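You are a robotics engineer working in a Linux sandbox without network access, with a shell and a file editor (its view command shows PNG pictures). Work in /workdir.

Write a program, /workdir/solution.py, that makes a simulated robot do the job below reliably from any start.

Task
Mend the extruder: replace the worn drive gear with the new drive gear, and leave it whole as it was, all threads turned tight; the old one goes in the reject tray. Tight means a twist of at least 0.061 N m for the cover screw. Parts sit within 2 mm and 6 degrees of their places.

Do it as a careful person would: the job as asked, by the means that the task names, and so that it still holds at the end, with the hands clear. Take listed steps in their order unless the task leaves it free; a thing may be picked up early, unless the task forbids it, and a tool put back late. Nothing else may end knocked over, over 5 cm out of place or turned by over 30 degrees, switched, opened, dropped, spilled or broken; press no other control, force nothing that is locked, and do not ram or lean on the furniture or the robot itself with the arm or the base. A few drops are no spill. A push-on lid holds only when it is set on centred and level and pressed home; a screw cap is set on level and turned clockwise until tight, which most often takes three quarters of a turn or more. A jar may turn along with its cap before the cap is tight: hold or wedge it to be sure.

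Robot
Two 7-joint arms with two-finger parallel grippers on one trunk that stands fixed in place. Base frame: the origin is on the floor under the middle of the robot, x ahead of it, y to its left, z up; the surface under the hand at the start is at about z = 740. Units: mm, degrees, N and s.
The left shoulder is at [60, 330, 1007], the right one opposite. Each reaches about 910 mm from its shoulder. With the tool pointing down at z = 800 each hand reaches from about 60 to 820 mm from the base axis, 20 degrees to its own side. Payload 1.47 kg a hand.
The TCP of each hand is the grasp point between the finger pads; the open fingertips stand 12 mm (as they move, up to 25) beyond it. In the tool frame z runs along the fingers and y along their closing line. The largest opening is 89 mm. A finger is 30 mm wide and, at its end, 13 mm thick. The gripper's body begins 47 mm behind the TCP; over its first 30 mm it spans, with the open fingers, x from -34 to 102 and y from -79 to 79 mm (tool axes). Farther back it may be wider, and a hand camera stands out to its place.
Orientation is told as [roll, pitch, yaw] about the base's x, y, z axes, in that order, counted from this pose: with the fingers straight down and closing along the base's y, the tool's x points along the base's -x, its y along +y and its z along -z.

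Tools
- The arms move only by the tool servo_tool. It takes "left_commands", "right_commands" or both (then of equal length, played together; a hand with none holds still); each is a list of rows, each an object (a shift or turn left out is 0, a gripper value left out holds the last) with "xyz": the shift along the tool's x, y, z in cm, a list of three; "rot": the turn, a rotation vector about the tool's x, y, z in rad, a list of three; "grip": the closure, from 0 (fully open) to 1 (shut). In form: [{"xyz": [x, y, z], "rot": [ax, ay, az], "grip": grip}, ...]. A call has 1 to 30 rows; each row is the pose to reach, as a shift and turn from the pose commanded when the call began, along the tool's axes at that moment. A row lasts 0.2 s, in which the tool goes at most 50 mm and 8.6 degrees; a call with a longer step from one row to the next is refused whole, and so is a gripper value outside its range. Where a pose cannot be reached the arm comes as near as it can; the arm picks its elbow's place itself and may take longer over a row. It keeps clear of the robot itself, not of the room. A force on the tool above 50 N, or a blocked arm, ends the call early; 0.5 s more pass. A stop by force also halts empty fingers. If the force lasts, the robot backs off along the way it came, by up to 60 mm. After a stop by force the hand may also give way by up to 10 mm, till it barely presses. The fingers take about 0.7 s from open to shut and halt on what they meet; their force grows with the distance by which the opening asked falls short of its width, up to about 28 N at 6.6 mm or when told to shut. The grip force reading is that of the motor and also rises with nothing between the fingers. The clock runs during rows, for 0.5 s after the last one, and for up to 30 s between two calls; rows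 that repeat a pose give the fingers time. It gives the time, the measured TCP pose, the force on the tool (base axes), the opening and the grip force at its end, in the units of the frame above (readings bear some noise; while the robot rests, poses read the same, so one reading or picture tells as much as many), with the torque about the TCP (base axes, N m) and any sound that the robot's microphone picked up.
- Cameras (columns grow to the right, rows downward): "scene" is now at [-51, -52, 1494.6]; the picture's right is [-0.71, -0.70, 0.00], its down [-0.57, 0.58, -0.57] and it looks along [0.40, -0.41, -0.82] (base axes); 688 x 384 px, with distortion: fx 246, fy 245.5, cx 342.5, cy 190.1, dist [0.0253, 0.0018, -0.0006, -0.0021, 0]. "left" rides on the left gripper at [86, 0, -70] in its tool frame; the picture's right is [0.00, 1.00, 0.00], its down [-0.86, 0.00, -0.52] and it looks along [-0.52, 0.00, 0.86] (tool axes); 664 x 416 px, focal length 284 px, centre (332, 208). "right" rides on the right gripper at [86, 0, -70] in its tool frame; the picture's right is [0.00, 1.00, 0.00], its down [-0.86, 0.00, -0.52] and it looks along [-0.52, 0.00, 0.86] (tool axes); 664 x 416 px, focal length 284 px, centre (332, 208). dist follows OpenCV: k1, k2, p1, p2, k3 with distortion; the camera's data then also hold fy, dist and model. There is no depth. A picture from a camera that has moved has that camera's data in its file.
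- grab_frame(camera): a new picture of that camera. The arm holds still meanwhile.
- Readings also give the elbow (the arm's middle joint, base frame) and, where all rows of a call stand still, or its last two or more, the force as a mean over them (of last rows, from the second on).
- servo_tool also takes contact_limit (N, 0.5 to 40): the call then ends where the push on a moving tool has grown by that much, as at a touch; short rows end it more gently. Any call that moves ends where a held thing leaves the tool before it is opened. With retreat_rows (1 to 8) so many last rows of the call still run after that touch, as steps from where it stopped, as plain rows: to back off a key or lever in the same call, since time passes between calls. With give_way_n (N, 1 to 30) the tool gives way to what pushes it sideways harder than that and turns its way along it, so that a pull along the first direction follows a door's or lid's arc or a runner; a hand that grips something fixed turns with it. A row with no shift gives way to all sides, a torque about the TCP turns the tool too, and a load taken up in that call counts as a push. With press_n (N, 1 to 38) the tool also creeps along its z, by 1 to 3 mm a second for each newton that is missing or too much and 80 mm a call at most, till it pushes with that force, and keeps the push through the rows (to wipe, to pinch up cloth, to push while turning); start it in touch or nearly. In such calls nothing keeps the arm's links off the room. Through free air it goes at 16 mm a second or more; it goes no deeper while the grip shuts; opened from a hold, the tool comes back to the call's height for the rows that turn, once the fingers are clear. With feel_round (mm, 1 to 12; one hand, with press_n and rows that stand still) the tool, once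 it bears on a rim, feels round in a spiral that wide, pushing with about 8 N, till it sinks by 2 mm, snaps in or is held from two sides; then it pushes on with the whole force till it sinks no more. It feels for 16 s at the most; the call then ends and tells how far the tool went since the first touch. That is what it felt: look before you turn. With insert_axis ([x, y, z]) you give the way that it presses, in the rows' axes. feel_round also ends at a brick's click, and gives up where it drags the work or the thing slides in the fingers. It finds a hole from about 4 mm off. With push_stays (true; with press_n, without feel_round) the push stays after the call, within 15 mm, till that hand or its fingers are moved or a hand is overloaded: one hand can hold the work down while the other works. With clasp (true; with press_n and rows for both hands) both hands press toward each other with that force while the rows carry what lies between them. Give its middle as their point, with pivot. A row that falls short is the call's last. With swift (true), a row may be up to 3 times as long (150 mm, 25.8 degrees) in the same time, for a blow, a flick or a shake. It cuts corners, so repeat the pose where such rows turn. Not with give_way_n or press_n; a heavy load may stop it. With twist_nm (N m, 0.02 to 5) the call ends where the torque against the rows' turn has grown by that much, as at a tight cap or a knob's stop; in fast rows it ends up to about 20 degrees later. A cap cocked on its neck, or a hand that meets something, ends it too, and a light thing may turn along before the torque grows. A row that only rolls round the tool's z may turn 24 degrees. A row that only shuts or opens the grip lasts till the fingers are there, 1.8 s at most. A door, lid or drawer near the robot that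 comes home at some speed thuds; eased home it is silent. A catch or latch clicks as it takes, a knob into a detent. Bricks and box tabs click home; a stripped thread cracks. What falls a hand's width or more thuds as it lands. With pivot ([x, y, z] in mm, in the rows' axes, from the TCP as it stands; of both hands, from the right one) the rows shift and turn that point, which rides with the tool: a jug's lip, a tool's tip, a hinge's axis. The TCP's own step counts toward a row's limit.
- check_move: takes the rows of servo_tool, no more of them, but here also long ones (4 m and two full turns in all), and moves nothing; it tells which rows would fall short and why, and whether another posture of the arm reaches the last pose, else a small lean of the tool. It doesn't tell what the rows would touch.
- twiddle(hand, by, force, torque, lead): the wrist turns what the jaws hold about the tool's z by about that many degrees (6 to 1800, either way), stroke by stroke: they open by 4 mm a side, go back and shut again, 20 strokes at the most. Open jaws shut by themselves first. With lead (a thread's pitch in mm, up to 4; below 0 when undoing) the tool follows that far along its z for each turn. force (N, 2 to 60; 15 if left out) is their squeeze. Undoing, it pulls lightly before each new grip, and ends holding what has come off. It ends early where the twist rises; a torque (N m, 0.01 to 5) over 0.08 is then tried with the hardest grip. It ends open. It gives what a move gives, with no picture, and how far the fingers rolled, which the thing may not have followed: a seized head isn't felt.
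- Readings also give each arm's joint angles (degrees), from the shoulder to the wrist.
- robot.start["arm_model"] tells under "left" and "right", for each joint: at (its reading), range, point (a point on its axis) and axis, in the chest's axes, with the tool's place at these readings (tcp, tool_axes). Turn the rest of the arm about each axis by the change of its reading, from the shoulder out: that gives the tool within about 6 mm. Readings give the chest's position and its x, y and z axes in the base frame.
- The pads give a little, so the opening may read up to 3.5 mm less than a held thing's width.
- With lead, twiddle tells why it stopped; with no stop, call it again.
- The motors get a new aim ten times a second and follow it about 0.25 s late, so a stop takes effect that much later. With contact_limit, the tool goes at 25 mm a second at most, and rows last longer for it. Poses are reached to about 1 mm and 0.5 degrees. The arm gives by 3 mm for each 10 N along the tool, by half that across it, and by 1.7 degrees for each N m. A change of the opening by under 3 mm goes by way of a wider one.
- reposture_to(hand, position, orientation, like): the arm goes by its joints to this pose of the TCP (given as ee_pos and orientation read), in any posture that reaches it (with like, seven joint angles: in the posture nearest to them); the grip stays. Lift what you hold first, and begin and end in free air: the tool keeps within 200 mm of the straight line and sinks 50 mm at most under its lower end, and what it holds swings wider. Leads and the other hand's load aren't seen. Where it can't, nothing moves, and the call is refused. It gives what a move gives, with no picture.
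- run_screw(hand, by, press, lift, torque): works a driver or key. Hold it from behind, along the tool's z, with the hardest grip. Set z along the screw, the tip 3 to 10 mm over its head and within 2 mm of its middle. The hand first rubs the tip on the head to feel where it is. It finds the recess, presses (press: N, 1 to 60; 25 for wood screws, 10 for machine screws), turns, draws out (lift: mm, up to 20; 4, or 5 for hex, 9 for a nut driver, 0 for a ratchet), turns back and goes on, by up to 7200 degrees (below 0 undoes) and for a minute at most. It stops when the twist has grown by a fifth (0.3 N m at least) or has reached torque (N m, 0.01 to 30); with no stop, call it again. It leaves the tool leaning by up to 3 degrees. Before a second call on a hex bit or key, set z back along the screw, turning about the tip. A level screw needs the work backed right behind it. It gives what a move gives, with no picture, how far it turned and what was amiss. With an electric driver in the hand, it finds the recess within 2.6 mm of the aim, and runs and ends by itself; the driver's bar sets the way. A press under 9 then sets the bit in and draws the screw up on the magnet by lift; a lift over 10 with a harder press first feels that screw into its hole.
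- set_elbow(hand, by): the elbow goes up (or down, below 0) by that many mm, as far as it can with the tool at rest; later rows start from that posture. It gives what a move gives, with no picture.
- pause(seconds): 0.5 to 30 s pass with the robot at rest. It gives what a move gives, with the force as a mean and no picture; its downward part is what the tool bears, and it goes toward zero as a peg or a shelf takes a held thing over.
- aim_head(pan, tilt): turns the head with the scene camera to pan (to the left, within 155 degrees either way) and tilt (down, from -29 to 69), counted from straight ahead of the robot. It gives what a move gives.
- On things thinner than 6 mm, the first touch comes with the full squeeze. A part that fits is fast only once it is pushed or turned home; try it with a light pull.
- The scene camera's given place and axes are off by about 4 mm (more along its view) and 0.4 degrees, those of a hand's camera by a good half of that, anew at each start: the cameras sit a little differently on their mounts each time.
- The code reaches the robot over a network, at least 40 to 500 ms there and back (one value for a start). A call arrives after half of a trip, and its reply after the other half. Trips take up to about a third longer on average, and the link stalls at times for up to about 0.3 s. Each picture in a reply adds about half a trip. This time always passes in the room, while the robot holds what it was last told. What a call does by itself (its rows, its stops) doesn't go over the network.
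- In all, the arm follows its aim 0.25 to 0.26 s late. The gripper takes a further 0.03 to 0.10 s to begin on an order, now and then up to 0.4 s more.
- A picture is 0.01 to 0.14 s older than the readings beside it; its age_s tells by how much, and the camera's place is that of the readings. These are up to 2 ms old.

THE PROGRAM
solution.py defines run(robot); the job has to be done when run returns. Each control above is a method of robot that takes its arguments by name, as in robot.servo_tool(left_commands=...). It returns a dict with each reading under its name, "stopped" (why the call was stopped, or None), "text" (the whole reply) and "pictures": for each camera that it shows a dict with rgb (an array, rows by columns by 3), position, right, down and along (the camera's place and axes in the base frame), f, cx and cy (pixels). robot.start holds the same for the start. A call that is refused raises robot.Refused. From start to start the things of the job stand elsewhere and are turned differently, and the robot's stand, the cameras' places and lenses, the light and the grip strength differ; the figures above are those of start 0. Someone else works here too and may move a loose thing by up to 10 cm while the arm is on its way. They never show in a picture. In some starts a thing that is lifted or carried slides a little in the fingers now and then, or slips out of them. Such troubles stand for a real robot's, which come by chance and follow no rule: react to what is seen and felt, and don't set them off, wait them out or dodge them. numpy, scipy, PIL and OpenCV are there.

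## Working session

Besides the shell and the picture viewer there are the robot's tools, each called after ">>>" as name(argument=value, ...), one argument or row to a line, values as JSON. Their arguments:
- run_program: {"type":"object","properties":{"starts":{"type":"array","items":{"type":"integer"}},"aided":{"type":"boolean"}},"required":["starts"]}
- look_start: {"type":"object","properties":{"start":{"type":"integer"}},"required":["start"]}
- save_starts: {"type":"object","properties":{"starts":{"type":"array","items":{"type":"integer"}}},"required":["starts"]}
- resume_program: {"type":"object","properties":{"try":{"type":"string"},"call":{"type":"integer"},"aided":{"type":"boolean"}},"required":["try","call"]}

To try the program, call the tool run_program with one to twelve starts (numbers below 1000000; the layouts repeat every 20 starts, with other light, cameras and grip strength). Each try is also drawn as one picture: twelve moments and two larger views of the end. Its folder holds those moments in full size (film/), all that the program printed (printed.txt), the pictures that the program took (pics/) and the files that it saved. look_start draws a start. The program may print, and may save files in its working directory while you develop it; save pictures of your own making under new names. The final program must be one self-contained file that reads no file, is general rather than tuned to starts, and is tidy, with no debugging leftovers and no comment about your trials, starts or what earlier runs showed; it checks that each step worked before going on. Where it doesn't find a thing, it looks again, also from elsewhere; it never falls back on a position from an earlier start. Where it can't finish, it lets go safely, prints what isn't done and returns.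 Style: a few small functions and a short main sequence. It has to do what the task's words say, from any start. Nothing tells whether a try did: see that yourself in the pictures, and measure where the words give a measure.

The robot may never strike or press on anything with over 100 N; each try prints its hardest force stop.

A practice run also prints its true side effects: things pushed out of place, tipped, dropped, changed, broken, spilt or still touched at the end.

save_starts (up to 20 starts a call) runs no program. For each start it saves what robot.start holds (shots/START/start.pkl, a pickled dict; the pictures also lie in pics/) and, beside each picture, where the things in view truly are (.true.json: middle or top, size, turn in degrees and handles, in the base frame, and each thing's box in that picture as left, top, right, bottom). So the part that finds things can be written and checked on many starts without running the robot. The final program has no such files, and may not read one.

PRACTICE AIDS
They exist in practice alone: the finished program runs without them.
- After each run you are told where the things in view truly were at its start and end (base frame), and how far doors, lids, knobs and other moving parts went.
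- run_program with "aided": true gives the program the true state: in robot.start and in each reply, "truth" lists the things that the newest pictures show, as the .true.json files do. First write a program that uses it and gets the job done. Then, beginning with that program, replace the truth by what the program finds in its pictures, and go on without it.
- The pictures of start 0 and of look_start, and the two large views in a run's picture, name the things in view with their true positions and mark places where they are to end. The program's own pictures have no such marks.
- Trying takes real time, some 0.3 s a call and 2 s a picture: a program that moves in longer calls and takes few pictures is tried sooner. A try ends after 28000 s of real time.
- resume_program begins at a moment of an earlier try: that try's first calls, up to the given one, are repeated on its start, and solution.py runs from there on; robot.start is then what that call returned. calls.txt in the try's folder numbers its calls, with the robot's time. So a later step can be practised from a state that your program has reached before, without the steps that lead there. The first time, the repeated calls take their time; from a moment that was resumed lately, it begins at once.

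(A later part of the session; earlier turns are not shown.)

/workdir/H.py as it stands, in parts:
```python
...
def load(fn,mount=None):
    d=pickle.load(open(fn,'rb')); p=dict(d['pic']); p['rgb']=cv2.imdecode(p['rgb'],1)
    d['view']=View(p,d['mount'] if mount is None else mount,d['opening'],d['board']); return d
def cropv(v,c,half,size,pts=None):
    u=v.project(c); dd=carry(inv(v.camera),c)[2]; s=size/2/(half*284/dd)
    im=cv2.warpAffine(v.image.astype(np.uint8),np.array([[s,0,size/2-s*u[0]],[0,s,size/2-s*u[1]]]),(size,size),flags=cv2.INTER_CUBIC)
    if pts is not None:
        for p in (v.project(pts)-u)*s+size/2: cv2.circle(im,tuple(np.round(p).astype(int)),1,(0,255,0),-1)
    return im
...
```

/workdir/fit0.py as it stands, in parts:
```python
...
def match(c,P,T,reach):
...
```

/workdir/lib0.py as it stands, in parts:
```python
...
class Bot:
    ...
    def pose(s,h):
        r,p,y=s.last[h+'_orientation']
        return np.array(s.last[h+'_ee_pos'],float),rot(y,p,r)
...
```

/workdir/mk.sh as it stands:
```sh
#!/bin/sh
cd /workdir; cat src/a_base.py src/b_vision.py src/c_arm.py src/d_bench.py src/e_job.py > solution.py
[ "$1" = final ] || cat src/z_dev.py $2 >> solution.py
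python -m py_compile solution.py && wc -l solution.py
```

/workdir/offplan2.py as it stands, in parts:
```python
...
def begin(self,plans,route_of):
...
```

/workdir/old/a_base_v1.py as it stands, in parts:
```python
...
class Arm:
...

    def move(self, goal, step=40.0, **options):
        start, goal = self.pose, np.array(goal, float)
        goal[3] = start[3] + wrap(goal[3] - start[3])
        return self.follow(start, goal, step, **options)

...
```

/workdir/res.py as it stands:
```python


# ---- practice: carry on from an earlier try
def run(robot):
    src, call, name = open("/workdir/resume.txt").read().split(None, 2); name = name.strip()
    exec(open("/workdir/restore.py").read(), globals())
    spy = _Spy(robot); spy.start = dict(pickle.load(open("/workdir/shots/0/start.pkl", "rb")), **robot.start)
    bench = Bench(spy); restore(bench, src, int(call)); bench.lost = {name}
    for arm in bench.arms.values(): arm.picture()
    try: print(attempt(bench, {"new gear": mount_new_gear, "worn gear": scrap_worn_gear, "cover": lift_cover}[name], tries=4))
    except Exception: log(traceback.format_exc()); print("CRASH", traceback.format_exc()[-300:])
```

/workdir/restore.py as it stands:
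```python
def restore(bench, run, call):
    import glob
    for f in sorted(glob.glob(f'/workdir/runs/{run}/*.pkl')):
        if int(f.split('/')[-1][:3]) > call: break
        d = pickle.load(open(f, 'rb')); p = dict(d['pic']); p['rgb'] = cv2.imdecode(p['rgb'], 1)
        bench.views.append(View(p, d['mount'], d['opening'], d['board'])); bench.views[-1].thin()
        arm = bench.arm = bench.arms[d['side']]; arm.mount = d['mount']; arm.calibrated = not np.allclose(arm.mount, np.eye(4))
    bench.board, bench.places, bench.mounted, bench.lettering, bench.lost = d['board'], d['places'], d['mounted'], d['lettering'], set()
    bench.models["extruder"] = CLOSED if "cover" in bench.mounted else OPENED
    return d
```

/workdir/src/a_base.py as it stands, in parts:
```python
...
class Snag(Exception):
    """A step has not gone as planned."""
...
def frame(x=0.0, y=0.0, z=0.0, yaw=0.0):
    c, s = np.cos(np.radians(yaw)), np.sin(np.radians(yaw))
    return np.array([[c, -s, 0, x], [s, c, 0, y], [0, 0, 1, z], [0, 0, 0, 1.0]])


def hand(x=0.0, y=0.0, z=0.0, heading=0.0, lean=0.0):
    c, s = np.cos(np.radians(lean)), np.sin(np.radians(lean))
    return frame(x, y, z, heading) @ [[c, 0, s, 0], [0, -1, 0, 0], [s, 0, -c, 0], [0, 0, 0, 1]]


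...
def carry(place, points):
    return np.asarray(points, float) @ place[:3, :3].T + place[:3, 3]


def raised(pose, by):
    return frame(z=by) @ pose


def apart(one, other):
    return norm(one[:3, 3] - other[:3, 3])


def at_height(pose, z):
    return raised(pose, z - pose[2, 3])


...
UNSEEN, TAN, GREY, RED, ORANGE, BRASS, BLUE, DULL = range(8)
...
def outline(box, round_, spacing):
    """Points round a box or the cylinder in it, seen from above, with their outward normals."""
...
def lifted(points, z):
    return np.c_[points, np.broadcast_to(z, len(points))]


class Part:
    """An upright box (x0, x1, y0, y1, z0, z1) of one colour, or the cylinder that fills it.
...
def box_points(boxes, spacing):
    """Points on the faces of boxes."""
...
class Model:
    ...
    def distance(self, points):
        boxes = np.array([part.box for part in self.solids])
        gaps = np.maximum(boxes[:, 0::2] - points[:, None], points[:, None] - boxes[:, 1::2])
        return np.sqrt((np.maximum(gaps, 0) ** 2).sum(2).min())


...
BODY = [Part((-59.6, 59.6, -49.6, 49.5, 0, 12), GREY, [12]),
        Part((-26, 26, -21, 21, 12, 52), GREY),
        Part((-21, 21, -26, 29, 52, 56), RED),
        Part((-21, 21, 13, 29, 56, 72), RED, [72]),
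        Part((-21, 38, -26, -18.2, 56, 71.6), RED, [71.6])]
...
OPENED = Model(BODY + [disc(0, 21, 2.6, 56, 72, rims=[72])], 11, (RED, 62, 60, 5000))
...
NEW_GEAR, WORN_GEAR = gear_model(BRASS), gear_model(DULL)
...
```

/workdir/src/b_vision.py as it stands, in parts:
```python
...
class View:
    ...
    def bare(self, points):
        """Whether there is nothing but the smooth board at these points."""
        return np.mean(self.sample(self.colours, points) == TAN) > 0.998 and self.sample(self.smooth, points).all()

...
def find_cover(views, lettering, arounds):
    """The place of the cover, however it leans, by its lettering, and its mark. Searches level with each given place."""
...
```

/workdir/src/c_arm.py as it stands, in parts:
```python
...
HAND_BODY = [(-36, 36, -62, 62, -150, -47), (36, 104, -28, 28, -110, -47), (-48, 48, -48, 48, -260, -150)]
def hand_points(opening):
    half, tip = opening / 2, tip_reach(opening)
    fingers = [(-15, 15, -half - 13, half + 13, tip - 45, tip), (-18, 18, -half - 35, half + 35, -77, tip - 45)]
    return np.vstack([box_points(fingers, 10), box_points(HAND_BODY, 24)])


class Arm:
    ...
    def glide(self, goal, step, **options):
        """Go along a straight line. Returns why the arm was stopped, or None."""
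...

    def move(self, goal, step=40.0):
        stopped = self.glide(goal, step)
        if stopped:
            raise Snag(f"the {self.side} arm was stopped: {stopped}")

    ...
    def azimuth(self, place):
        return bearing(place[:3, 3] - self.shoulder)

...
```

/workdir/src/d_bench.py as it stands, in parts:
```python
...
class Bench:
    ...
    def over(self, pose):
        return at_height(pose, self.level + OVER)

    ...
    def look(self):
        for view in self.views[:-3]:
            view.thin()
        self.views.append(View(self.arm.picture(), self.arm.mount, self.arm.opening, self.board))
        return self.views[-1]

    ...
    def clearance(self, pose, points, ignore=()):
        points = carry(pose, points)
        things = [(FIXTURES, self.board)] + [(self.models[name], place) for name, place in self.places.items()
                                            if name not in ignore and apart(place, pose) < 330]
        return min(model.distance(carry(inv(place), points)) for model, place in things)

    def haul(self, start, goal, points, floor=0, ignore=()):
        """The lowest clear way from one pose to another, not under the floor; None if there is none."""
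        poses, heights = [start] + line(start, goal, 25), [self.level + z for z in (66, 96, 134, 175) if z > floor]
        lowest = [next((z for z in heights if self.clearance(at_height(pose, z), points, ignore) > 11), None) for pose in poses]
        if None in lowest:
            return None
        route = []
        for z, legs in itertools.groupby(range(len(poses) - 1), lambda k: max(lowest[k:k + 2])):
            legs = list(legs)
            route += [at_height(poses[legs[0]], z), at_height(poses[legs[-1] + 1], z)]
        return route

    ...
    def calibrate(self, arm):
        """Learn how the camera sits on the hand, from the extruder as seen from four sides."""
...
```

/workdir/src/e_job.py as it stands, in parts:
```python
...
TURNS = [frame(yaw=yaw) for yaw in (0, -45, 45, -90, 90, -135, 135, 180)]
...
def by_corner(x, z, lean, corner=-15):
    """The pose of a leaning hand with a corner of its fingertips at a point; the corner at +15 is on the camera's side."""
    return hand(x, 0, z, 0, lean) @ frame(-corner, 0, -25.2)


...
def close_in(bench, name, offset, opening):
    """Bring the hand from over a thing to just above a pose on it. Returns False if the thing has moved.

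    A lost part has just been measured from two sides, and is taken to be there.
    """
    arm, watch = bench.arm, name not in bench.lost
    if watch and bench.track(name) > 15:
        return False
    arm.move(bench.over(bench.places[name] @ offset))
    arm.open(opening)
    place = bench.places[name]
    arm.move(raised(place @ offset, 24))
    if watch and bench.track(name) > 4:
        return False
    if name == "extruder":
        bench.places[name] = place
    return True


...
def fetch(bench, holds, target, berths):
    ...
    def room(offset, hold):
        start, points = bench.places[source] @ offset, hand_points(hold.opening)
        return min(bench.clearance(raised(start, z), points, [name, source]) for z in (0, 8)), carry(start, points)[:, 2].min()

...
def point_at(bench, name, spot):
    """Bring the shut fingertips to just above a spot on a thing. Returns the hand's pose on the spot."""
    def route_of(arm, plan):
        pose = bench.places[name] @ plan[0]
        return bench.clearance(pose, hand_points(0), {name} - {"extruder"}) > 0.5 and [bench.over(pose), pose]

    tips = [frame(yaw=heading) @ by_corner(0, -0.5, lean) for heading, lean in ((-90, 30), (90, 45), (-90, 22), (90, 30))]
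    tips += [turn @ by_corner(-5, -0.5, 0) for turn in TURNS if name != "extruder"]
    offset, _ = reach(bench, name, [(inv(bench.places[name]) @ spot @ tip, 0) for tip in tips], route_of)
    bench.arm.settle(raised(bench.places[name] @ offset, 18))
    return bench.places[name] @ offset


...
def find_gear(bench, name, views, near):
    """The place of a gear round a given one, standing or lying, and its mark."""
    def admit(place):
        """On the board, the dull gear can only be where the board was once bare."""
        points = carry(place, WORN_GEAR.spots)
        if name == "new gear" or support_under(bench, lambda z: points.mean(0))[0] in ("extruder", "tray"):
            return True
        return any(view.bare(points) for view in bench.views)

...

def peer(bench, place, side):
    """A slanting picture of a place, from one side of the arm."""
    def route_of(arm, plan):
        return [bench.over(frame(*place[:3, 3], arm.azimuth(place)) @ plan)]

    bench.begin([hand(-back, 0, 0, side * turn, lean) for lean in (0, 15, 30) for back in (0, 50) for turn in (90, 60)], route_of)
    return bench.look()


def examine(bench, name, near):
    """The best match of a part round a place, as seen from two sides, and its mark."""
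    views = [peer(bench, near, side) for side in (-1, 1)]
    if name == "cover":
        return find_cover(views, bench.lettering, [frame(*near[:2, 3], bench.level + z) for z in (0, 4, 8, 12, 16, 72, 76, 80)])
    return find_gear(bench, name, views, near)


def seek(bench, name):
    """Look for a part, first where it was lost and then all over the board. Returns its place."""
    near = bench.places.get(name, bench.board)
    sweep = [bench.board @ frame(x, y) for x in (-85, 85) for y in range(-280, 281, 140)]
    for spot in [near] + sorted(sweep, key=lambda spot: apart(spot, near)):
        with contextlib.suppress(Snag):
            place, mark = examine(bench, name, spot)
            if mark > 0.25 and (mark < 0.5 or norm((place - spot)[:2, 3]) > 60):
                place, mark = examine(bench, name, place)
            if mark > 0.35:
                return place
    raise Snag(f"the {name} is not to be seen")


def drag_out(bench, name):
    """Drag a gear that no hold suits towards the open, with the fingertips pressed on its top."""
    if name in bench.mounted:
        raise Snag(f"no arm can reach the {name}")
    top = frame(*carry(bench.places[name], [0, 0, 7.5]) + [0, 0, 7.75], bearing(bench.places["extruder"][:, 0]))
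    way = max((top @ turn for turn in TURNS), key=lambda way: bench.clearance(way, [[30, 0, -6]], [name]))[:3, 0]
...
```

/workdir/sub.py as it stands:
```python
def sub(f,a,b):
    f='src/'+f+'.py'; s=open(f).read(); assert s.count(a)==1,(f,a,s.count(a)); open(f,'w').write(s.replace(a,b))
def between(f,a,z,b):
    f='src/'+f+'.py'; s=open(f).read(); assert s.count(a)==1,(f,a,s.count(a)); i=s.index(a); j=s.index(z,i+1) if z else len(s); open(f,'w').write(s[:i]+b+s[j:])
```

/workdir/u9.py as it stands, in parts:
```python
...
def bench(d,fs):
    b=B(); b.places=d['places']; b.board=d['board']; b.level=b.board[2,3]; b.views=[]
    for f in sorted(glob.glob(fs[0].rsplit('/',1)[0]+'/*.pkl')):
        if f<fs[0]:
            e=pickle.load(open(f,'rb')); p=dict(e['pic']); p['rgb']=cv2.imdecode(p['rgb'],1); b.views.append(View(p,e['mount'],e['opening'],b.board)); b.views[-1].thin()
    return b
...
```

```bash
cd /workdir && sed -n 331,600p src/e_job.py; cat src/z_dev.py fault2.py
```

```text
            if mark > 0.25 and (mark < 0.5 or norm((place - spot)[:2, 3]) > 60):
                place, mark = examine(bench, name, place)
            if mark > 0.35:
                return place
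    raise Snag(f"the {name} is not to be seen")


def drag_out(bench, name):
    """Drag a gear that no hold suits towards the open, with the fingertips pressed on its top."""
    if name in bench.mounted:
        raise Snag(f"no arm can reach the {name}")
    top = frame(*carry(bench.places[name], [0, 0, 7.5]) + [0, 0, 7.75], bearing(bench.places["extruder"][:, 0]))
    way = max((top @ turn for turn in TURNS), key=lambda way: bench.clearance(way, [[30, 0, -6]], [name]))[:3, 0]
    bench.lost.add(name)
    pose, arm = point_at(bench, name, frame(*3 * way) @ top), bench.arm
    if arm.feel(raised(pose, -4), force=2, step=1.5):
        arm.press(3, 28 * way)
    arm.move(raised(arm.aim, 20), step=10)
    withdraw(bench)


def retrieve_gear(bench, name):
    """Find a lost gear and note its place; drag it out first if it lies beside the shaft."""
    for _ in range(3):
        place = seek(bench, name)
        middle, lying = carry(place, [0, 0, 7.5]), abs(place[2, 2]) < 0.7
        support, foot = support_under(bench, lambda z: middle)
        x, y, z = carry(inv(bench.places["extruder"]), middle)
        foot = foot if middle[2] - 7.75 < foot[2, 3] + 3 else at_height(foot, middle[2] - 7.75)
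        bench.record(name, foot @ frame(yaw=bearing(place[:, 2])) @ LYING if lying else foot, lost=True)
        if np.hypot(x, y) < 2.5 and abs(z - 64.5) < 3 and not lying:
            bench.record(name, mounted=True)
        if support != "extruder" or not (56 < z < 68 and abs(x) > 6):
            return
        drag_out(bench, name)
    raise Snag(f"the {name} is stuck beside the shaft")


def rest_of(bench, name):
    """The name of what a gear rests on, and whether it lies on its side. A lost gear is looked for."""
    if name in bench.lost:
        retrieve_gear(bench, name)
    if name in bench.mounted:
        return "shaft", False
    place = bench.places[name]
    return support_under(bench, lambda z: carry(place, [0, 0, 7.5]))[0], abs(place[2, 2]) < 0.7


def retrieve_cover(bench):
    """Find the cover if it is lost, and lay it on the board if it is not flat there."""
    if "cover" in bench.lost:
        place = seek(bench, "cover")
        flat = abs(carry(place, [0, 0, 0])[2] - bench.level) < 2.5 and place[2, 2] > 0.997
        bench.record("cover", frame(*place[:2, 3], bench.level, bearing(place[:, 0])) if flat else place, lost=True)
        if not flat:
            set_aside(bench, ASKEW_COVER_HOLDS)


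def put_down(bench):
    """Put the load on a bare spot that has not been tried yet, or else straight down."""
    arm, hold = bench.arm, bench.hold
    held, partner = arm.aim @ inv(bench.grip), bench.other(arm).bones(bench.other(arm).joints)
    berths = bare_spots(bench, hold.name, held, bearing((held @ inv(hold.stance))[:, 1]) - 90)
    poses = [berth @ hold.stance @ bench.grip for berth in berths]
    eases = [bench.ease(arm, arm.joints, [bench.over(pose), pose], partner) for pose in poses]
    if berths and not arm.glide(raised(arm.aim, 22), 5):
        bench.tried.append(berths[np.argmax(eases)])
        park(bench, bench.tried[-1])
    elif bench.holding:
        arm.feel(at_height(arm.aim, bench.level), step=5)
        release(bench, frame(*arm.pose[:2, 3], bench.level), lost=True)


def let_go(bench):
    """Put down what the hand still holds, and lift the hand clear."""
    arm = bench.arm
    if bench.holding:
        put_down(bench)
    if bench.hold:
        bench.record(bench.hold.name, frame(*arm.pose[:2, 3], bench.level), lost=True)
        bench.hold = None
    if arm.opening > 3:
        arm.open(min(89, arm.opening + 8))
    withdraw(bench)


# ------------------------------------------------------------------ the steps

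def straddle_screw(bench):
    """Set the open fingertips on the cover, either side of the screw's head. Returns the hand's pose there."""
    def route_of(arm, plan):
        pose = bench.places["extruder"] @ plan[0]
        if abs(wrap(bearing(pose[:, 0]) - arm.azimuth(pose))) < 50:
            return [bench.over(pose), pose] + [pose @ frame(yaw=roll) for roll in (150, 0, -150)]

    plans = [(hand(0, 21, 81 + tip_reach(18), heading), 18) for heading in (90, 0, 180, -90)]
    offset, _ = reach(bench, "extruder", plans, route_of)
    pose = bench.places["extruder"] @ offset
    bench.arm.settle(raised(pose, 13))
    if abs(bench.arm.feel(raised(pose, -3.5), force=2.5, step=1.5) - 3.5) > 2.2:
        raise Snag("the fingertips have not found the cover")
    return at_height(pose, bench.arm.pose[2, 3])


def screw_standing(arm, on_cover):
    """How far the screw's head stands off the cover, as felt with the shut fingertips."""
    home = raised(on_cover, 5 + tip_reach(0) - tip_reach(18))
    arm.move(at_height(arm.aim, home[2, 3] + 11), step=10)
    arm.shut()
    standing = arm.feel(at_height(arm.aim, home[2, 3] - 2.5), force=2.5, step=1) - 2.5
    arm.move(raised(arm.aim, 4), step=10)
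    arm.open(18)
    if standing < -1.5:
        raise Snag("the screw is not in the cover")
    return standing


def turn_screw(arm, **options):
    """Turn the screw with the fingers until that ends by itself. Returns why it has."""
    for _ in range(6):
        stopped = arm.twiddle(**options)
        if stopped:
            return stopped
    return "it turns without end"


def undo_screw(bench):
    on_cover, arm = straddle_screw(bench), bench.arm
    arm.move(raised(on_cover, 0.5 + (max(0, screw_standing(arm, on_cover)) if bench.retrying else 0)), step=5)
    stopped = turn_screw(arm, by=-1800, lead=-0.8)
    if "come off" not in stopped:
        raise Snag(f"the screw has not come loose: {stopped}")
    arm.feel(raised(arm.aim, -8), force=2, step=1)
    arm.open(18)
    bench.mounted.remove("screw")
    withdraw(bench)


def lift_cover(bench):
    if "screw" in bench.mounted:
        undo_screw(bench)
    if "cover" in bench.mounted:
        set_aside(bench, COVER_HOLDS)
    retrieve_cover(bench)


def drop_in_tray(bench, holds):
    square = frame(z=4, yaw=bearing((inv(bench.places["tray"]) @ bench.places["extruder"])[:, 0]))
    berth = fetch(bench, holds, "tray", [square @ turn for turn in TURNS])
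    berth = bench.places["tray"] @ berth
    for _ in range(4):
        tote(bench, berth @ bench.hold.stance)
        moved = bench.track("tray", look_past(bench))
        berth = frame(*carry(bench.places["tray"], [0, 0, 4]), bearing(berth[:, 0]))
        if moved < 10:
            break
    lower(bench, berth)
    release(bench, berth)


def scrap_worn_gear(bench):
    name = "worn gear"
    for _ in range(5):
        support, lying = rest_of(bench, name)
        if support == "tray":
            return
        holds = [] if lying else gear_holds(name)
        try:
            drop_in_tray(bench, holds if support == "shaft" else steep_holds(name, lying) + holds)
        except NoWay:
            drag_out(bench, name)
    raise Snag("the worn gear does not stay in the tray")


def slip_on(bench, name):
    """Take a standing gear to the shaft. Returns whether it has snapped home."""
    fetch(bench, gear_holds(name), "extruder", [SEATS[name]])
    bench.arm.sounds = ""
    short = seat_load(bench)
    if short > 9:
        raise Snag(f"the {name} has not found the shaft")
    release(bench, mounted=True)
    return short < 2.5 and bench.arm.sounds.endswith("snap")


def mount_new_gear(bench):
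    name = "new gear"
    for _ in range(6):
        support, lying = rest_of(bench, name)
        if support == "shaft":
            press_gear_home(bench)
            return
        with contextlib.suppress(NoWay):
            if lying:
                set_aside(bench, righting_holds(name))
            elif slip_on(bench, name):
                return
            continue
        try:
            set_aside(bench, steep_holds(name, lying))
        except NoWay:
            drag_out(bench, name)
    raise Snag("the new gear does not stand up")


def press_gear_home(bench):
    """Push the gear down with a corner of the shut fingertips, then feel how high it stands."""
    pose, arm = point_at(bench, "extruder", raised(bench.places["extruder"], 71)), bench.arm
    if arm.feel(raised(pose, -3), force=3, step=2):
        arm.press(12)
    arm.move(raised(arm.aim, 5))
    if abs(arm.feel(raised(pose, -3), force=2.5, step=1) - 3) > 1.3:
        bench.record("new gear", bench.places["extruder"], lost=True)
        raise Snag("the new gear is not home")
    withdraw(bench)


def refit_cover(bench):
    retrieve_cover(bench)
    if "cover" not in bench.mounted:
        fetch(bench, COVER_HOLDS, "extruder", [SEATS["cover"]])
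        if seat_load(bench) > 2.5:
            raise Snag("the cover has not found its pins")
        release(bench, mounted=True)


def tighten_screw(bench):
    on_cover, arm = straddle_screw(bench), bench.arm
    standing = screw_standing(arm, on_cover)
    arm.move(raised(on_cover, 0.4 + max(0, standing)), step=5)
    stopped = turn_screw(arm, by=1800, lead=0.8, torque=0.1)
    if "rose to the torque" not in stopped:
        raise Snag(f"the screw has not come tight: {stopped}")
    if screw_standing(arm, on_cover) > 1:
        raise Snag("the screw has come tight before it is down")
    withdraw(bench)


STEPS = [(Bench.survey, "finding the parts"), (undo_screw, "undoing the screw"), (lift_cover, "taking off the cover"),
         (scrap_worn_gear, "putting the worn gear in the tray"), (mount_new_gear, "fitting the new gear"),
         (refit_cover, "putting the cover back"), (tighten_screw, "tightening the screw")]


def attempt(bench, step, tries=8):
    """Try a step until it has worked, letting go and looking again after each snag. Returns the last snag, or None."""
    trouble = None
    for _ in range(tries):
        bench.retrying = trouble is not None
        try:
            if trouble:
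                let_go(bench)
                if step is not Bench.survey and bench.lost & {"extruder", "tray"}:
                    bench.survey()
            step(bench)
            return None
        except Snag as snag:
            trouble = snag
    return trouble


def run(robot):
    bench = Bench(robot)
    for number, (step, _) in enumerate(STEPS):
        trouble = attempt(bench, step)
        if trouble:
            print(f"Not done ({trouble}):", "; ".join(words for _, words in STEPS[number:]))
            break
    attempt(bench, let_go, tries=3)


# ---- development logging
import pickle, time, traceback, sys
np.set_printoptions(suppress=True, linewidth=250, precision=1)
_LOG = open("log.txt", "w", buffering=1)
_S = dict(truth={}, t=0, n=0, bench=None, t0=time.time())
def _d(P): return np.r_[P[:3, 3], bearing(P[:, 0])]
def _f(v):
    if isinstance(v, np.ndarray) and v.shape == (4, 4):
        if v[2, 2] < 0: return str(np.r_[v[:3, 3], bearing(v[:, 1]) + 90, np.degrees(np.arctan2(v[2, 0], -v[2, 2]))])
        return str(np.r_[_d(v), np.degrees(np.arccos(min(1, v[2, 2])))])
    if isinstance(v, (float, np.floating)): return f"{v:.2f}"
    if isinstance(v, (tuple, list)): return "(" + " ".join(map(_f, v)) + ")" if len(v) < 5 else "[..]"
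    if isinstance(v, (str, int, bool, np.bool_, type(None))): return str(v)[:150]
    return getattr(v, "name", getattr(v, "side", ""))
def log(*a): print(f"{_S['t']:.0f}s #{_S['n']}", *[_f(v) if not isinstance(v, str) else v for v in a], file=_LOG)
_NAMES = {"extruder": "extruder", "tray": "reject tray", "new gear": "new drive gear", "cover": "extruder cover", "worn gear": "worn drive gear", "driver": "hex screwdriver"}
def _truth(name):
    t = _S["truth"].get(_NAMES.get(name, name))
    return f"T{t['centre']}{t['yaw']}/{t['tilt']}" if t else ""
class _Spy:
    def __init__(self, robot): self.r, self.start, self.Refused = robot, robot.start, robot.Refused; self.take(robot.start)
    def take(self, r):
        for t in r.get("truth") or []: _S["truth"][t["name"]] = t
        _S["t"] = r.get("t", _S["t"])
    def __getattr__(self, name):
        def call(**k):
            r = getattr(self.r, name)(**k); self.take(r); _S["n"] += 1
            side = k.get("hand") or ("left" if "left_commands" in k else "right")
            if name == "twiddle" or r.get("stopped") or r.get("heard") or "press_n" in k:
                log("   >", name, str({a: b for a, b in k.items() if a in ("by", "press_n", "feel_round", "contact_limit")}), side, str(r[side + "_ee_pos"]), "F", str(r[side + "_contact_force"]), "w", r[side + "_width"],
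                    "rolled", str(r.get("fingers rolled")), "heard", str(r.get("heard")), "el", str(round(r[side + "_elbow"][1])), (r["stopped"] or "").replace("the force on the tool changed by as much as was asked", "touch")[:110])
            return r
        return call
def _trace(owner, name, after=None):
    inner = getattr(owner, name) if owner else globals()[name]
    def outer(*a, **k):
        t = time.time(); r = inner(*a, **k)
        log(name, *[v for v in a if isinstance(v, (str, Hold))], "->", r, *(after(r, *a) if after else ()), f"({time.time() - t:.1f})")
        return r
    outer.__name__ = name
    setattr(owner, name, outer) if owner else globals().__setitem__(name, outer)
_pic = Arm.picture
def _picture(arm):
    p = _pic(arm); b = _S["bench"]; f = sys._getframe(1); names = []
    while f and len(names) < 8:
        if f.f_code.co_name not in ("outer", "look", "run", "_run", "<module>", "<listcomp>"): names.append(f.f_code.co_name)
        f = f.f_back
    q = dict(p); q["rgb"] = cv2.imencode(".png", p["rgb"])[1]
    pickle.dump(dict(pic=q, side=arm.side, pose=arm.pose, opening=arm.opening, mount=arm.mount, board=b.board, places=dict(b.places), mounted=set(b.mounted), grip=b.grip, load=b.hold and b.hold.name, lettering=b.lettering, truth=dict(_S["truth"]), stack=names), open(f"{_S['n']:03d}_{names[0]}.pkl", "wb"))
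    return p
Arm.picture = _picture
_init = Bench.__init__
def _binit(self, robot): _init(self, robot); _S["bench"] = self
Bench.__init__ = _binit
_trace(Bench, "track", lambda r, b, name, *a: (b.places[name], _truth(name)))
_trace(Bench, "spot", lambda r, b, v, name, *a: (b.places.get(name), _truth(name)))
_trace(Bench, "calibrate", lambda r, b, arm: (arm.side, str(np.r_[arm.mount[:3, 3], rotation_of(arm.mount)].round(2).tolist()), b.places["extruder"], _truth("extruder")))
_trace(Arm, "swing", lambda r, arm, pose, q: (arm.side, pose, str(q.round()), str(arm.joints.round())))
_trace(Arm, "feel", lambda r, arm, goal, *a: (goal, arm.pose))
_trace(None, "look_past", lambda r, b: (b.hold.name, b.grip))
_trace(None, "pick_up", lambda r, b, *a: (b.grip, b.arm.force[2]))
_trace(None, "examine", lambda r, b, name, *a: (_truth(name),))
for _n in ("seat_load", "line_up", "screw_standing", "lower", "let_go", "retrieve_gear", "drag_out", "set_aside"): _trace(None, _n)
_sn = Snag.__init__
def _snag(self, *a): log("SNAG", *a); _sn(self, *a); _S["snags"] = _S.get("snags", 0) + 1
Snag.__init__ = _snag
_att = attempt
def attempt(bench, step, **k):
    log("=====", step.__name__)
    pickle.dump(dict(board=bench.board, places=bench.places, mounted=bench.mounted, lost=bench.lost, side=bench.arm.side, n=_S["n"], arms={s: (a.mount, a.calibrated, a.offsets) for s, a in bench.arms.items()}), open(f"state_{step.__name__}.st", "wb"))
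    return _att(bench, step, **k)
_run = run
def run(robot):
    try: _run(_Spy(robot))
    except Exception: log(traceback.format_exc()); print("CRASH", traceback.format_exc()[-300:])
    if _S.get("snags"): print("snags", _S["snags"])
    log("END real", time.time() - _S["t0"])


# ---- practice: let go of gears over the extruder on purpose
_F = dict(rng=None, done=[], plan=None, looks=0)
DROPS = {"worn gear": 1, "new gear": 1}
_pick = pick_up
def pick_up(bench, hold, pose):
    if _F["rng"] is None: _F["rng"] = np.random.default_rng(int(abs(bench.board[:2, 3].sum() + bench.level) * 1e4))
    _F["plan"] = None
    if _F["done"].count(hold.name) < DROPS.get(hold.name, 0) and hold.name != "cover" and hold.grip[2, 2] > -0.95 and hold.stance[2, 2] == 1:
        _F["plan"] = _F["rng"].uniform(5, 40) if _F["rng"].random() < 0.7 else _F["rng"].uniform(48, 64)
    _pick(bench, hold, pose)
_glide = Arm.glide
def _fglide(arm, goal, step, **k):
    b = _S["bench"]
    if _F["plan"] and b.holding and "contact_limit" not in k:
        r = np.array([norm((inv(b.places["extruder"]) @ between(arm.aim, goal, s) @ inv(b.grip))[:2, 3]) for s in np.linspace(0, 1, 101)]) > _F["plan"]
        if r.any() and not r.all():
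            _glide(arm, between(arm.aim, goal, np.argmax(r != r[0]) / 100), step); _F["plan"] = None; _F["done"].append(b.hold.name)
            log("FAULT", b.hold.name, inv(b.places["extruder"]) @ arm.pose @ inv(b.grip))
            arm.open(b.hold.width + 7); arm.open(0)
            return "the held thing left the tool"
    return _glide(arm, goal, step, **k)
Arm.glide = _fglide
_seek = seek
_ex = examine
def examine(*a):
    _F['looks'] += 1
    if _F['looks'] > 4: raise KeyError
    return _ex(*a)
def seek(bench, name):
    _F['looks'] = 0
    try: place = _seek(bench, name)
    except (Snag, KeyError): place = None
    t = _S["truth"][_NAMES[name]]; T = frame(*t["centre"], t["yaw"])
    if place is not None and norm(carry(place, [0, 1.5, 4.5] if name == "cover" else [0, 0, 7.5]) - T[:3, 3]) < 3.5:
        log("SEEK ok", place, _truth(name)); return place
    log("SEEK WRONG", place, _truth(name)); print("wrong", name)
    views = [peer(bench, T, side) for side in (-1, 1)]
    t = _S["truth"][_NAMES[name]]; T = frame(*t["centre"], t["yaw"])
    if name == "cover": place, mark = find_cover(views, bench.lettering, [frame(*T[:2, 3], T[2, 3] - 4.5)])
    else:
        if t["tilt"] < 20 or t["tilt"] > 160: guesses = [T @ frame(z=-7.5)]
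        else: guesses = [T @ frame(z=-8, yaw=yaw) @ LYING for yaw in range(0, 180, 20)]
        place, mark = recognise(views, STRAY_GEARS[name][len(guesses) > 1], guesses, lambda *a: True)
    log("ORACLE", place, mark, _truth(name))
    if place is None: raise Snag("oracle")
    return place
del STEPS[-2:]
```

```bash
cd /workdir && ls runs | tail -12; W=150 ./L 037_start64 "mount_new" 70 | grep -v "swing"; cat H.py w1.py
```

```text
033_start67
034_start61
035_start61
036_start61
037_start60
037_start62
037_start63
037_start64
037_start65
037_start66
037_start67
037_start68
397s #116 ===== mount_new_gear
414s #121 track extruder -> 5.22 [ 459. 121.4 747.6 -133.2 0. ] T[462, 118, 786]-133.0/0
423s #125 track extruder -> 5.68 [ 464.1 119.4 747.6 -133. 0. ] T[462, 118, 786]-133.0/0
433s #129 track extruder -> 5.13 [ 459.9 116.6 747.6 -133.1 0. ] T[462, 118, 786]-133.0/0
440s #133 track extruder -> 5.48 [ 464.1 113.5 747.6 -133.3 0. ] T[462, 118, 786]-133.0/0
440s #133 calibrate -> None left [1.2, -4.03, -3.32, -0.07, -0.01, -0.04] [ 462.2 117.9 747.4 -133.2 0. ] T[462, 118, 786]-133.0/0
450s #137 track new gear -> 3.24 [ 336.9 152.6 747.4 -132.9 0. ] T[337, 152, 755]-93.0/0
455s #141 track new gear -> 0.67 [ 336.9 151.9 747.4 -132.9 0. ] T[337, 152, 755]-93.0/0
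462s #145 feel -> 0.00 [334.9 149.7 782.2 47.1 30. ] [335.4 150.1 782. 47.2 29.8]
467s #148 pick_up new gear -> None [ -0. 2.3 34.3 -90. 30. ] 0.30
473s #151 look_past -> new gear [ 0.1 3. 34.6 270. 30.9]
473s #151 track extruder -> 0.53 [ 462.1 118.3 747.4 -133.3 0. ] T[462, 118, 786]-133.0/0
475s #152 FAULT new gear [36. -0.4 99.6 0. 0.6]
476s #153 > {} left [438.9, 90.7, 881.7] F [0.2, -0.3, 0.5] w 23.10 heard thud el 98 
478s #154 SNAG the left arm was stopped: the held thing left the tool
481s #156 let_go -> None
500s #164 examine new gear -> ([437.8 92.6 759.7 0. 0.6] 0.67) T[437, 93, 767]20.0/0
500s #164 SEEK ok [437.8 92.6 759.7 0. 0.6] T[437, 93, 767]20.0/0
500s #164 retrieve_gear new gear -> None
500s #164 SNAG no arm has a clear way there
518s #170 > {} left [430.5, 77.7, 841.6] F [-0.7, -1.4, 4.3] w 31.10 el 278 5 (left hand): the force on the tool passed its limit at 55 N (the reading
518s #170 SNAG the left arm was stopped: 5 (left hand): the force on the tool passed its limit at 55 N (the readings are from after the stop)
522s #173 let_go -> None
537s #181 examine new gear -> ([437.9 92.9 759.5 -0. 1.9] 0.35) T[437, 93, 767]20.0/0
558s #189 examine new gear -> ([438.3 92.9 758.6 -0. 2.4] 0.49) T[437, 93, 767]20.0/0
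558s #189 SEEK ok [438.3 92.9 758.6 -0. 2.4] T[437, 93, 767]20.0/0
558s #189 retrieve_gear new gear -> None
558s #189 SNAG no arm has a clear way there
575s #195 > {} left [430.5, 76.5, 839.9] F [2.4, -1.6, 1.6] w 31.10 el 275 5 (left hand): the force on the tool passed its limit at 59 N (the readings
575s #195 SNAG the left arm was stopped: 5 (left hand): the force on the tool passed its limit at 59 N (the readings are from after the stop)
579s #198 let_go -> None
594s #206 examine new gear -> ([437.9 92.8 759.2 -0. 2.7] 0.26) T[437, 93, 767]20.0/0
614s #214 examine new gear -> ([438.3 93.4 759.7 -0.1 4.2] 0.34) T[437, 93, 767]20.0/0
633s #222 examine new gear -> ([437. 94. 760.3 0.2 7.4] 0.12) T[437, 93, 767]20.0/0
651s #230 examine new gear -> ([439.6 92.5 759.4 0. 6. ] 0.54) T[437, 93, 767]20.0/0
651s #230 SEEK WRONG None T[437, 93, 767]20.0/0
671s #238 ORACLE [437.9 93.8 759.5 19.9 4.3] 0.62 T[437, 93, 767]20.0/0
671s #238 retrieve_gear new gear -> None
671s #238 SNAG no arm has a clear way there
671s #238 SNAG no arm has a clear way there
694s #249 > {'cl': 2} left [429.4, 83.8, 799.4] F [-0.4, -0.2, 1] w 0.00 el 268 14 (left hand): touch
694s #249 feel -> 4.05 [428.9 83.8 795.4 226.7 0. ] [429.5 83.4 799.4 227. -0. ]
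699s #250 > {'press_n': 3} left [409.2, 64.2, 799.2] F [1.2, 0.2, 0.6] w 0.00 el 264 
704s #253 drag_out new gear -> None
import pickle,glob,time,sys,re
exec(''.join(open(f'/workdir/src/{n}.py').read() for n in('a_base','b_vision','c_arm','d_bench','e_job')))
np.set_printoptions(suppress=True,linewidth=200,precision=1)
def tf(t,z=748): return frame(t['centre'][0],t['centre'][1],z,t['yaw'])
def desc(P): return np.r_[P[:3,3],bearing(P[:,0]),np.degrees(P[2,1]),np.degrees(-P[2,0])]
def load(fn,mount=None):
    d=pickle.load(open(fn,'rb')); p=dict(d['pic']); p['rgb']=cv2.imdecode(p['rgb'],1)
    d['view']=View(p,d['mount'] if mount is None else mount,d['opening'],d['board']); return d
def cropv(v,c,half,size,pts=None):
    u=v.project(c); dd=carry(inv(v.camera),c)[2]; s=size/2/(half*284/dd)
    im=cv2.warpAffine(v.image.astype(np.uint8),np.array([[s,0,size/2-s*u[0]],[0,s,size/2-s*u[1]]]),(size,size),flags=cv2.INTER_CUBIC)
    if pts is not None:
        for p in (v.project(pts)-u)*s+size/2: cv2.circle(im,tuple(np.round(p).astype(int)),1,(0,255,0),-1)
    return im
def crop(fn,name,half=75,size=300):
    d=load(fn); return cropv(d['view'],np.array(d['truth'][name]['centre']),half,size)
def num(f): return int(f.split('/')[-1][:3])
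def first(run,after,n=2): return [f for f in sorted(glob.glob(f'runs/{run}/*peer.pkl')) if num(f)>after][:n]
exec(open('u9.py').read().split("def one")[0])
def one(a):
    run,n,name=a; fs=[f for f in sorted(glob.glob(f'runs/{run}/*peer.pkl')) if num(f)<=n][-2:]; ds=[load(f) for f in fs]; V=[d['view'] for d in ds]; d=ds[-1]; T=d['truth'][N[name]]
    P=[v.camera[:3,3] for v in V]; near=frame(*(ds[0]['pose'][:3,3]+ds[1]['pose'][:3,3])/2)
    b=bench(d,fs); t=time.time(); P,mark=find_gear(b,name,V,near); mid=[0,0,7.5]
    return f"{run[4:]} {n} d{norm(near[:2,3]-T['centre'][:2]):.0f} T{T['centre'][2]:.0f}/{T['tilt']} {mark:.2f} "+(f"{carry(P,mid)-T['centre']} t{np.degrees(np.arccos(P[2,2])):.0f} {time.time()-t:.0f}s" if P is not None else '')
if __name__=='__main__':
    from multiprocessing import Pool
    L=[]
    for r in sorted(glob.glob('runs/'+sys.argv[1])):
        L+=[(r[5:],int(m[1]),m[2]) for m in re.finditer(r'#(\d+) examine (\w+ gear)',open(r+'/log.txt').read()) if re.search(sys.argv[2],m[2])][:int(sys.argv[3])]
    for o in Pool(2).map(one,L,1): print(re.sub(' +',' ',o))
```

```bash
cd /workdir && cat > x1.py <<'E'
from H import *
fs=[]
for r in ('037_start64','037_start60','037_start66','037_start62','037_start63'):
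    for f in sorted(glob.glob(f'runs/{r}/*peer.pkl')+glob.glob(f'runs/{r}/*calibrate.pkl')):
        d=load(f); E=d['places']['extruder']; eye=carry(inv(E),d['view'].camera[:3,3])
        fs.append((eye,f))
fs.sort(key=lambda a:-a[0][0]/a[0][2])
ims=[]
for eye,f in fs[:3]+fs[6:7]+fs[-2:]:
    d=load(f); E=d['places']['extruder']; print(f,eye)
    pts=carry(E,np.vstack([lifted(outline(p.box,False,3)[0],z) for p in BODY[1:2] for z in (12,52)]))
    ims.append(cropv(d['view'],carry(E,[10*np.sign(eye[0]),0,35]),60,400,pts))
cv2.imwrite('o.png',np.vstack([np.hstack(ims[:3]),np.hstack(ims[3:])])[...,::-1])
E
python x1.py
```

```text
runs/037_start60/176_peer.pkl [ 226.  -150.   230.9]
runs/037_start64/226_peer.pkl [ 192.2 -103.   229.9]
runs/037_start60/180_peer.pkl [203.4 -19.5 261.8]
runs/037_start66/158_peer.pkl [171.2  12.5 259.1]
runs/037_start64/222_peer.pkl [-87.3  54.4 231.9]
runs/037_start60/223_peer.pkl [-145.9  -26.2  250.1]
```

View /workdir/o.png

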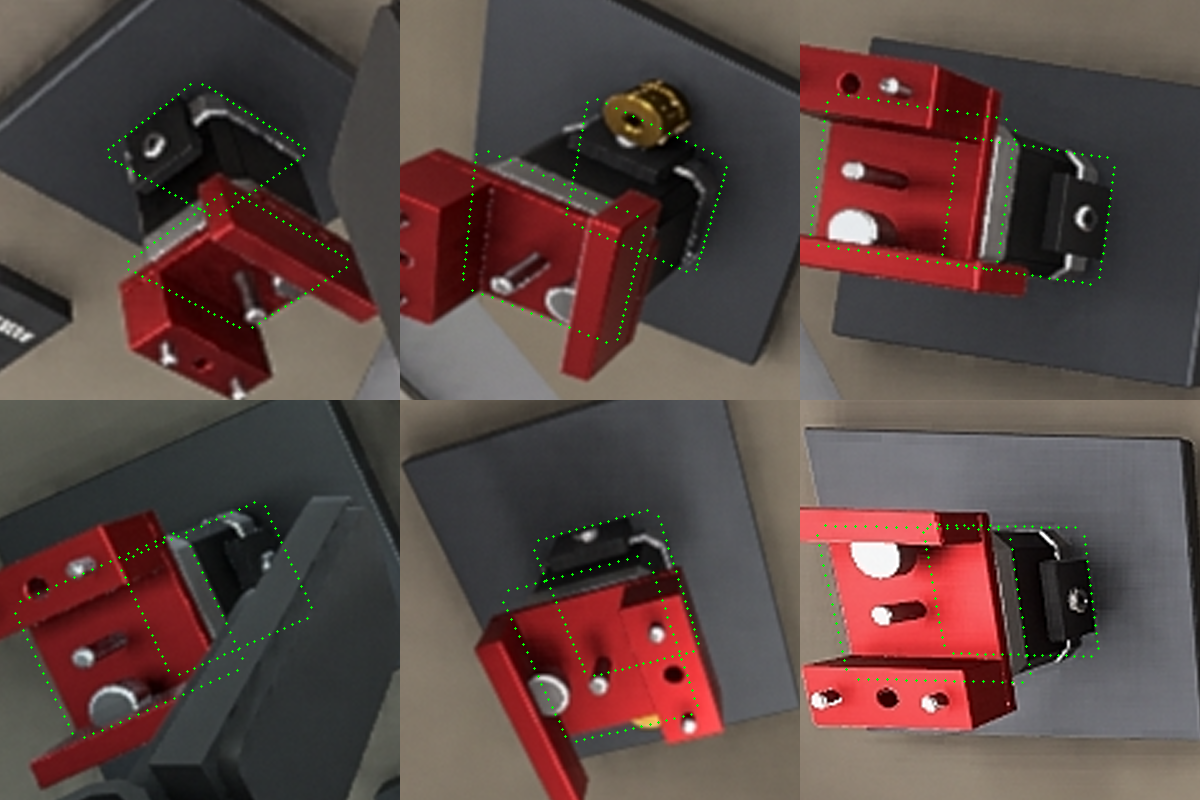

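```bash
cd /workdir && cat > x1.py <<'E'
from H import *
ims=[]
for f in ['runs/037_start60/176_peer.pkl','runs/037_start64/226_peer.pkl','runs/037_start60/180_peer.pkl','runs/037_start60/223_peer.pkl']:
    d=load(f); E=d['places']['extruder']; eye=carry(inv(E),d['view'].camera[:3,3])
    pts=carry(E,np.vstack([lifted(outline(np.array(b,float),False,2)[0],z) for b in [(-21,21,-21,21,12,52),(-26,26,-12,12,12,32)] for z in b[4:]]))
    ims.append(cropv(d['view'],carry(E,[22*np.sign(eye[0]),0,28]),36,480,pts))
cv2.imwrite('o.png',np.vstack([np.hstack(ims[:2]),np.hstack(ims[2:])])[...,::-1])
E
python x1.py
```

```text
(no output)
```

View /workdir/o.png

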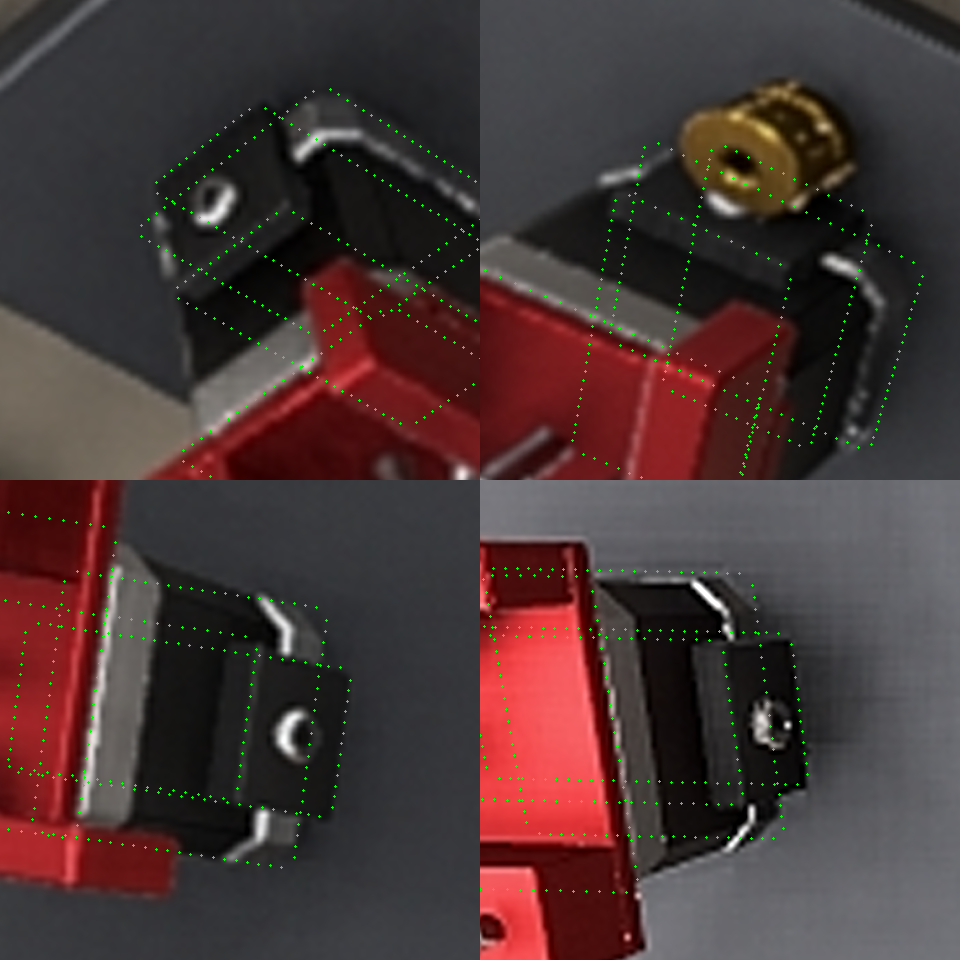

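```bash
cd /workdir && mkdir -p old/v4 && cp src/* old/v4/ && cat > ed.py <<'E'
from sub import *
sub('a_base',"        Part((-26, 26, -21, 21, 12, 52), GREY),\n","        Part((-21, 21, -21, 21, 12, 52), GREY),\n        Part((-27, 27, -12, 12, 12, 32), GREY),\n")
sub('c_arm',"""    fingers = [(-15, 15, -half - 13, half + 13, tip - 45, tip), (-18, 18, -half - 35, half + 35, -77, tip - 45)]
    return np.vstack([box_points(fingers, 10), box_points(HAND_BODY, 24)])""","""    fingers, knuckles = (-15, 15, -half - 13, half + 13, tip - 45, tip), (-18, 18, -half - 35, half + 35, -77, tip - 45)
    return np.vstack([box_points([fingers], 6), box_points([knuckles], 10), box_points(HAND_BODY, 24)])""")
sub('c_arm',"""    def move(self, goal, step=40.0):
        stopped = self.glide(goal, step)
""","""    def move(self, goal, step=40.0, **options):
        stopped = self.glide(goal, step, **options)
""")
sub('d_bench','''    def haul(self, start''','''    def leeway(self, pose, points, ignore=()):
        """The least clearance on the way straight down to a pose."""
        return min(self.clearance(raised(pose, z), points, ignore) for z in range(0, 64, 12))

    def haul(self, start''')
sub('e_job',"""    arm.move(raised(place @ offset, 24))
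""","""    arm.move(raised(place @ offset, 24), **({} if watch else {"step": 5, "contact_limit": 6}))
""")
sub('e_job',"min(bench.clearance(raised(start, z), points, [name, source]) for z in (0, 8)), carry","bench.leeway(start, points, [name, source]), carry")
sub('e_job','return bench.clearance(pose, hand_points(0), {name}','return bench.leeway(pose, hand_points(0), {name}')
sub('e_job','''    tips += [turn @ by_corner(-5, -0.5, 0) for turn in TURNS if name != "extruder"]
''','''    tips += [turn @ by_corner(x, -0.5, 0) for x in (-5, 0) for turn in TURNS if name != "extruder"]
''')
sub('e_job','''        """On the board, the dull gear can only be where the board was once bare."""
        points = carry(place, WORN_GEAR.spots)
''','''        """No gear is inside the extruder; on the board, the dull one can only be where the board was once bare."""
        points = carry(place, WORN_GEAR.spots)
        if OPENED.distance(carry(inv(bench.places["extruder"]) @ place, [[0, 0, 7.5]])) < 4.5:
            return False
''')
between('e_job','def peer(','def drag_out','''def peer(bench, place, side):
    """A slanting picture of a place, from one side of the arm."""
    def route_of(arm, plan):
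        return [bench.over(frame(*place[:3, 3], arm.azimuth(place)) @ plan)]

    bench.begin([hand(-back, 0, 0, side * share, lean) for lean in (0, 15, 30) for back in (0, 50) for share in (1, 0.7)], route_of)
    return bench.look()


def examine(bench, name, near, sides=(-90, 90, 0, 160)):
    """The best match of a part round a place, and its mark. Looks from side after side until two agree on it."""
    levels, views, matches = [at_height(frame(*near[:2, 3]), bench.level + z) for z in (0, 4, 8, 12, 16, 72, 76, 80)], [], []
    for side in sides:
        views.append(peer(bench, near, side))
        for pair in ([view, views[-1]] for view in views[:-1]):
            matches.append(find_cover(pair, bench.lettering, levels) if name == "cover" else find_gear(bench, name, pair, near))
            if matches[-1][1] > 0.5:
                return matches[-1]
    return max(matches, key=lambda match: match[1])


def seek(bench, name):
    """Look for a part, first where it was lost and then all over the board. Returns its place."""
    near = bench.places.get(name, bench.board)
    sweep = [bench.board @ frame(x, y) for x in (-85, 85) for y in range(-280, 281, 140)]
    for spot in [near] + sorted(sweep, key=lambda spot: apart(spot, near)):
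        with contextlib.suppress(Snag):
            place, mark = examine(bench, name, spot) if spot is near else examine(bench, name, spot, (-90, 90))
            if mark > 0.25 and (mark < 0.5 or norm((place - spot)[:2, 3]) > 60):
                place, mark = examine(bench, name, place)
            if mark > 0.35:
                return place
    raise Snag(f"the {name} is not to be seen")


''')
E
python ed.py && sed -i 's/views = \[peer(bench, T, side) for side in (-1, 1)\]/views = [peer(bench, T, side) for side in (-90, 90)]/' fault.py fault2.py && ./mk.sh dev fault2.py && sed -n '1,/def one/p' u9.py; grep -n "peer" res.py restore.py
```

```text
1599 solution.py
exec(open('H.py').read())
class B: pass
def bench(d,fs):
    b=B(); b.places=d['places']; b.board=d['board']; b.level=b.board[2,3]; b.views=[]
    for f in sorted(glob.glob(fs[0].rsplit('/',1)[0]+'/*.pkl')):
        if f<fs[0]:
            e=pickle.load(open(f,'rb')); p=dict(e['pic']); p['rgb']=cv2.imdecode(p['rgb'],1); b.views.append(View(p,e['mount'],e['opening'],b.board)); b.views[-1].thin()
    return b
N={'cover':'extruder cover','worn gear':'worn drive gear','new gear':'new drive gear'}
def one(a):
```

```bash
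cd /workdir && time python w1.py '037_*' worn 4
```

```text
start60 111 d28 T811/0 0.66 [ 0. -0. -0.3] t1 27s
start60 131 d103 T756/90 0.48 [-0.1 0.9 -1.2] t86 31s
start60 139 d45 T756/90 0.44 [ 0.2 -0.1 -0.7] t95 24s
start60 180 d27 T760/90 0.37 [-1.1 1. -1.6] t2 12s
start62 112 d26 T767/0 0.62 [ 0.3 0.3 -1.3] t1 18s
start63 112 d24 T767/0 0.53 [ 0.3 0.2 -0.1] t2 24s
start64 95 d9 T767/180 0.52 [ 0.8 -0. 0.5] t3 20s
start65 93 d74 T755/180 0.68 [-0.1 0.3 -0.8] t1 24s
start65 101 d1 T755/180 0.60 [ 0.5 0.7 -0.3] t1 24s
start66 95 d9 T768/91 0.24 [-54.5 16.7 -13.4] t4 24s
start66 103 d96 T768/91 0.23 [-56.7 -8.7 -13.9] t102 16s
start66 111 d68 T768/91 0.26 [-64. 4.5 -13.8] t12 22s
start66 119 d101 T768/91 0.37 [-0.1 -0.2 0.6] t90 28s
start67 97 d49 T767/0 0.56 [ 1. 0.2 -0.4] t5 19s
start68 112 d29 T767/0 0.66 [ 0.8 -0.1 0.4] t3 16s
real	2m53.245s
user	5m34.294s
sys	0m1.236s
```

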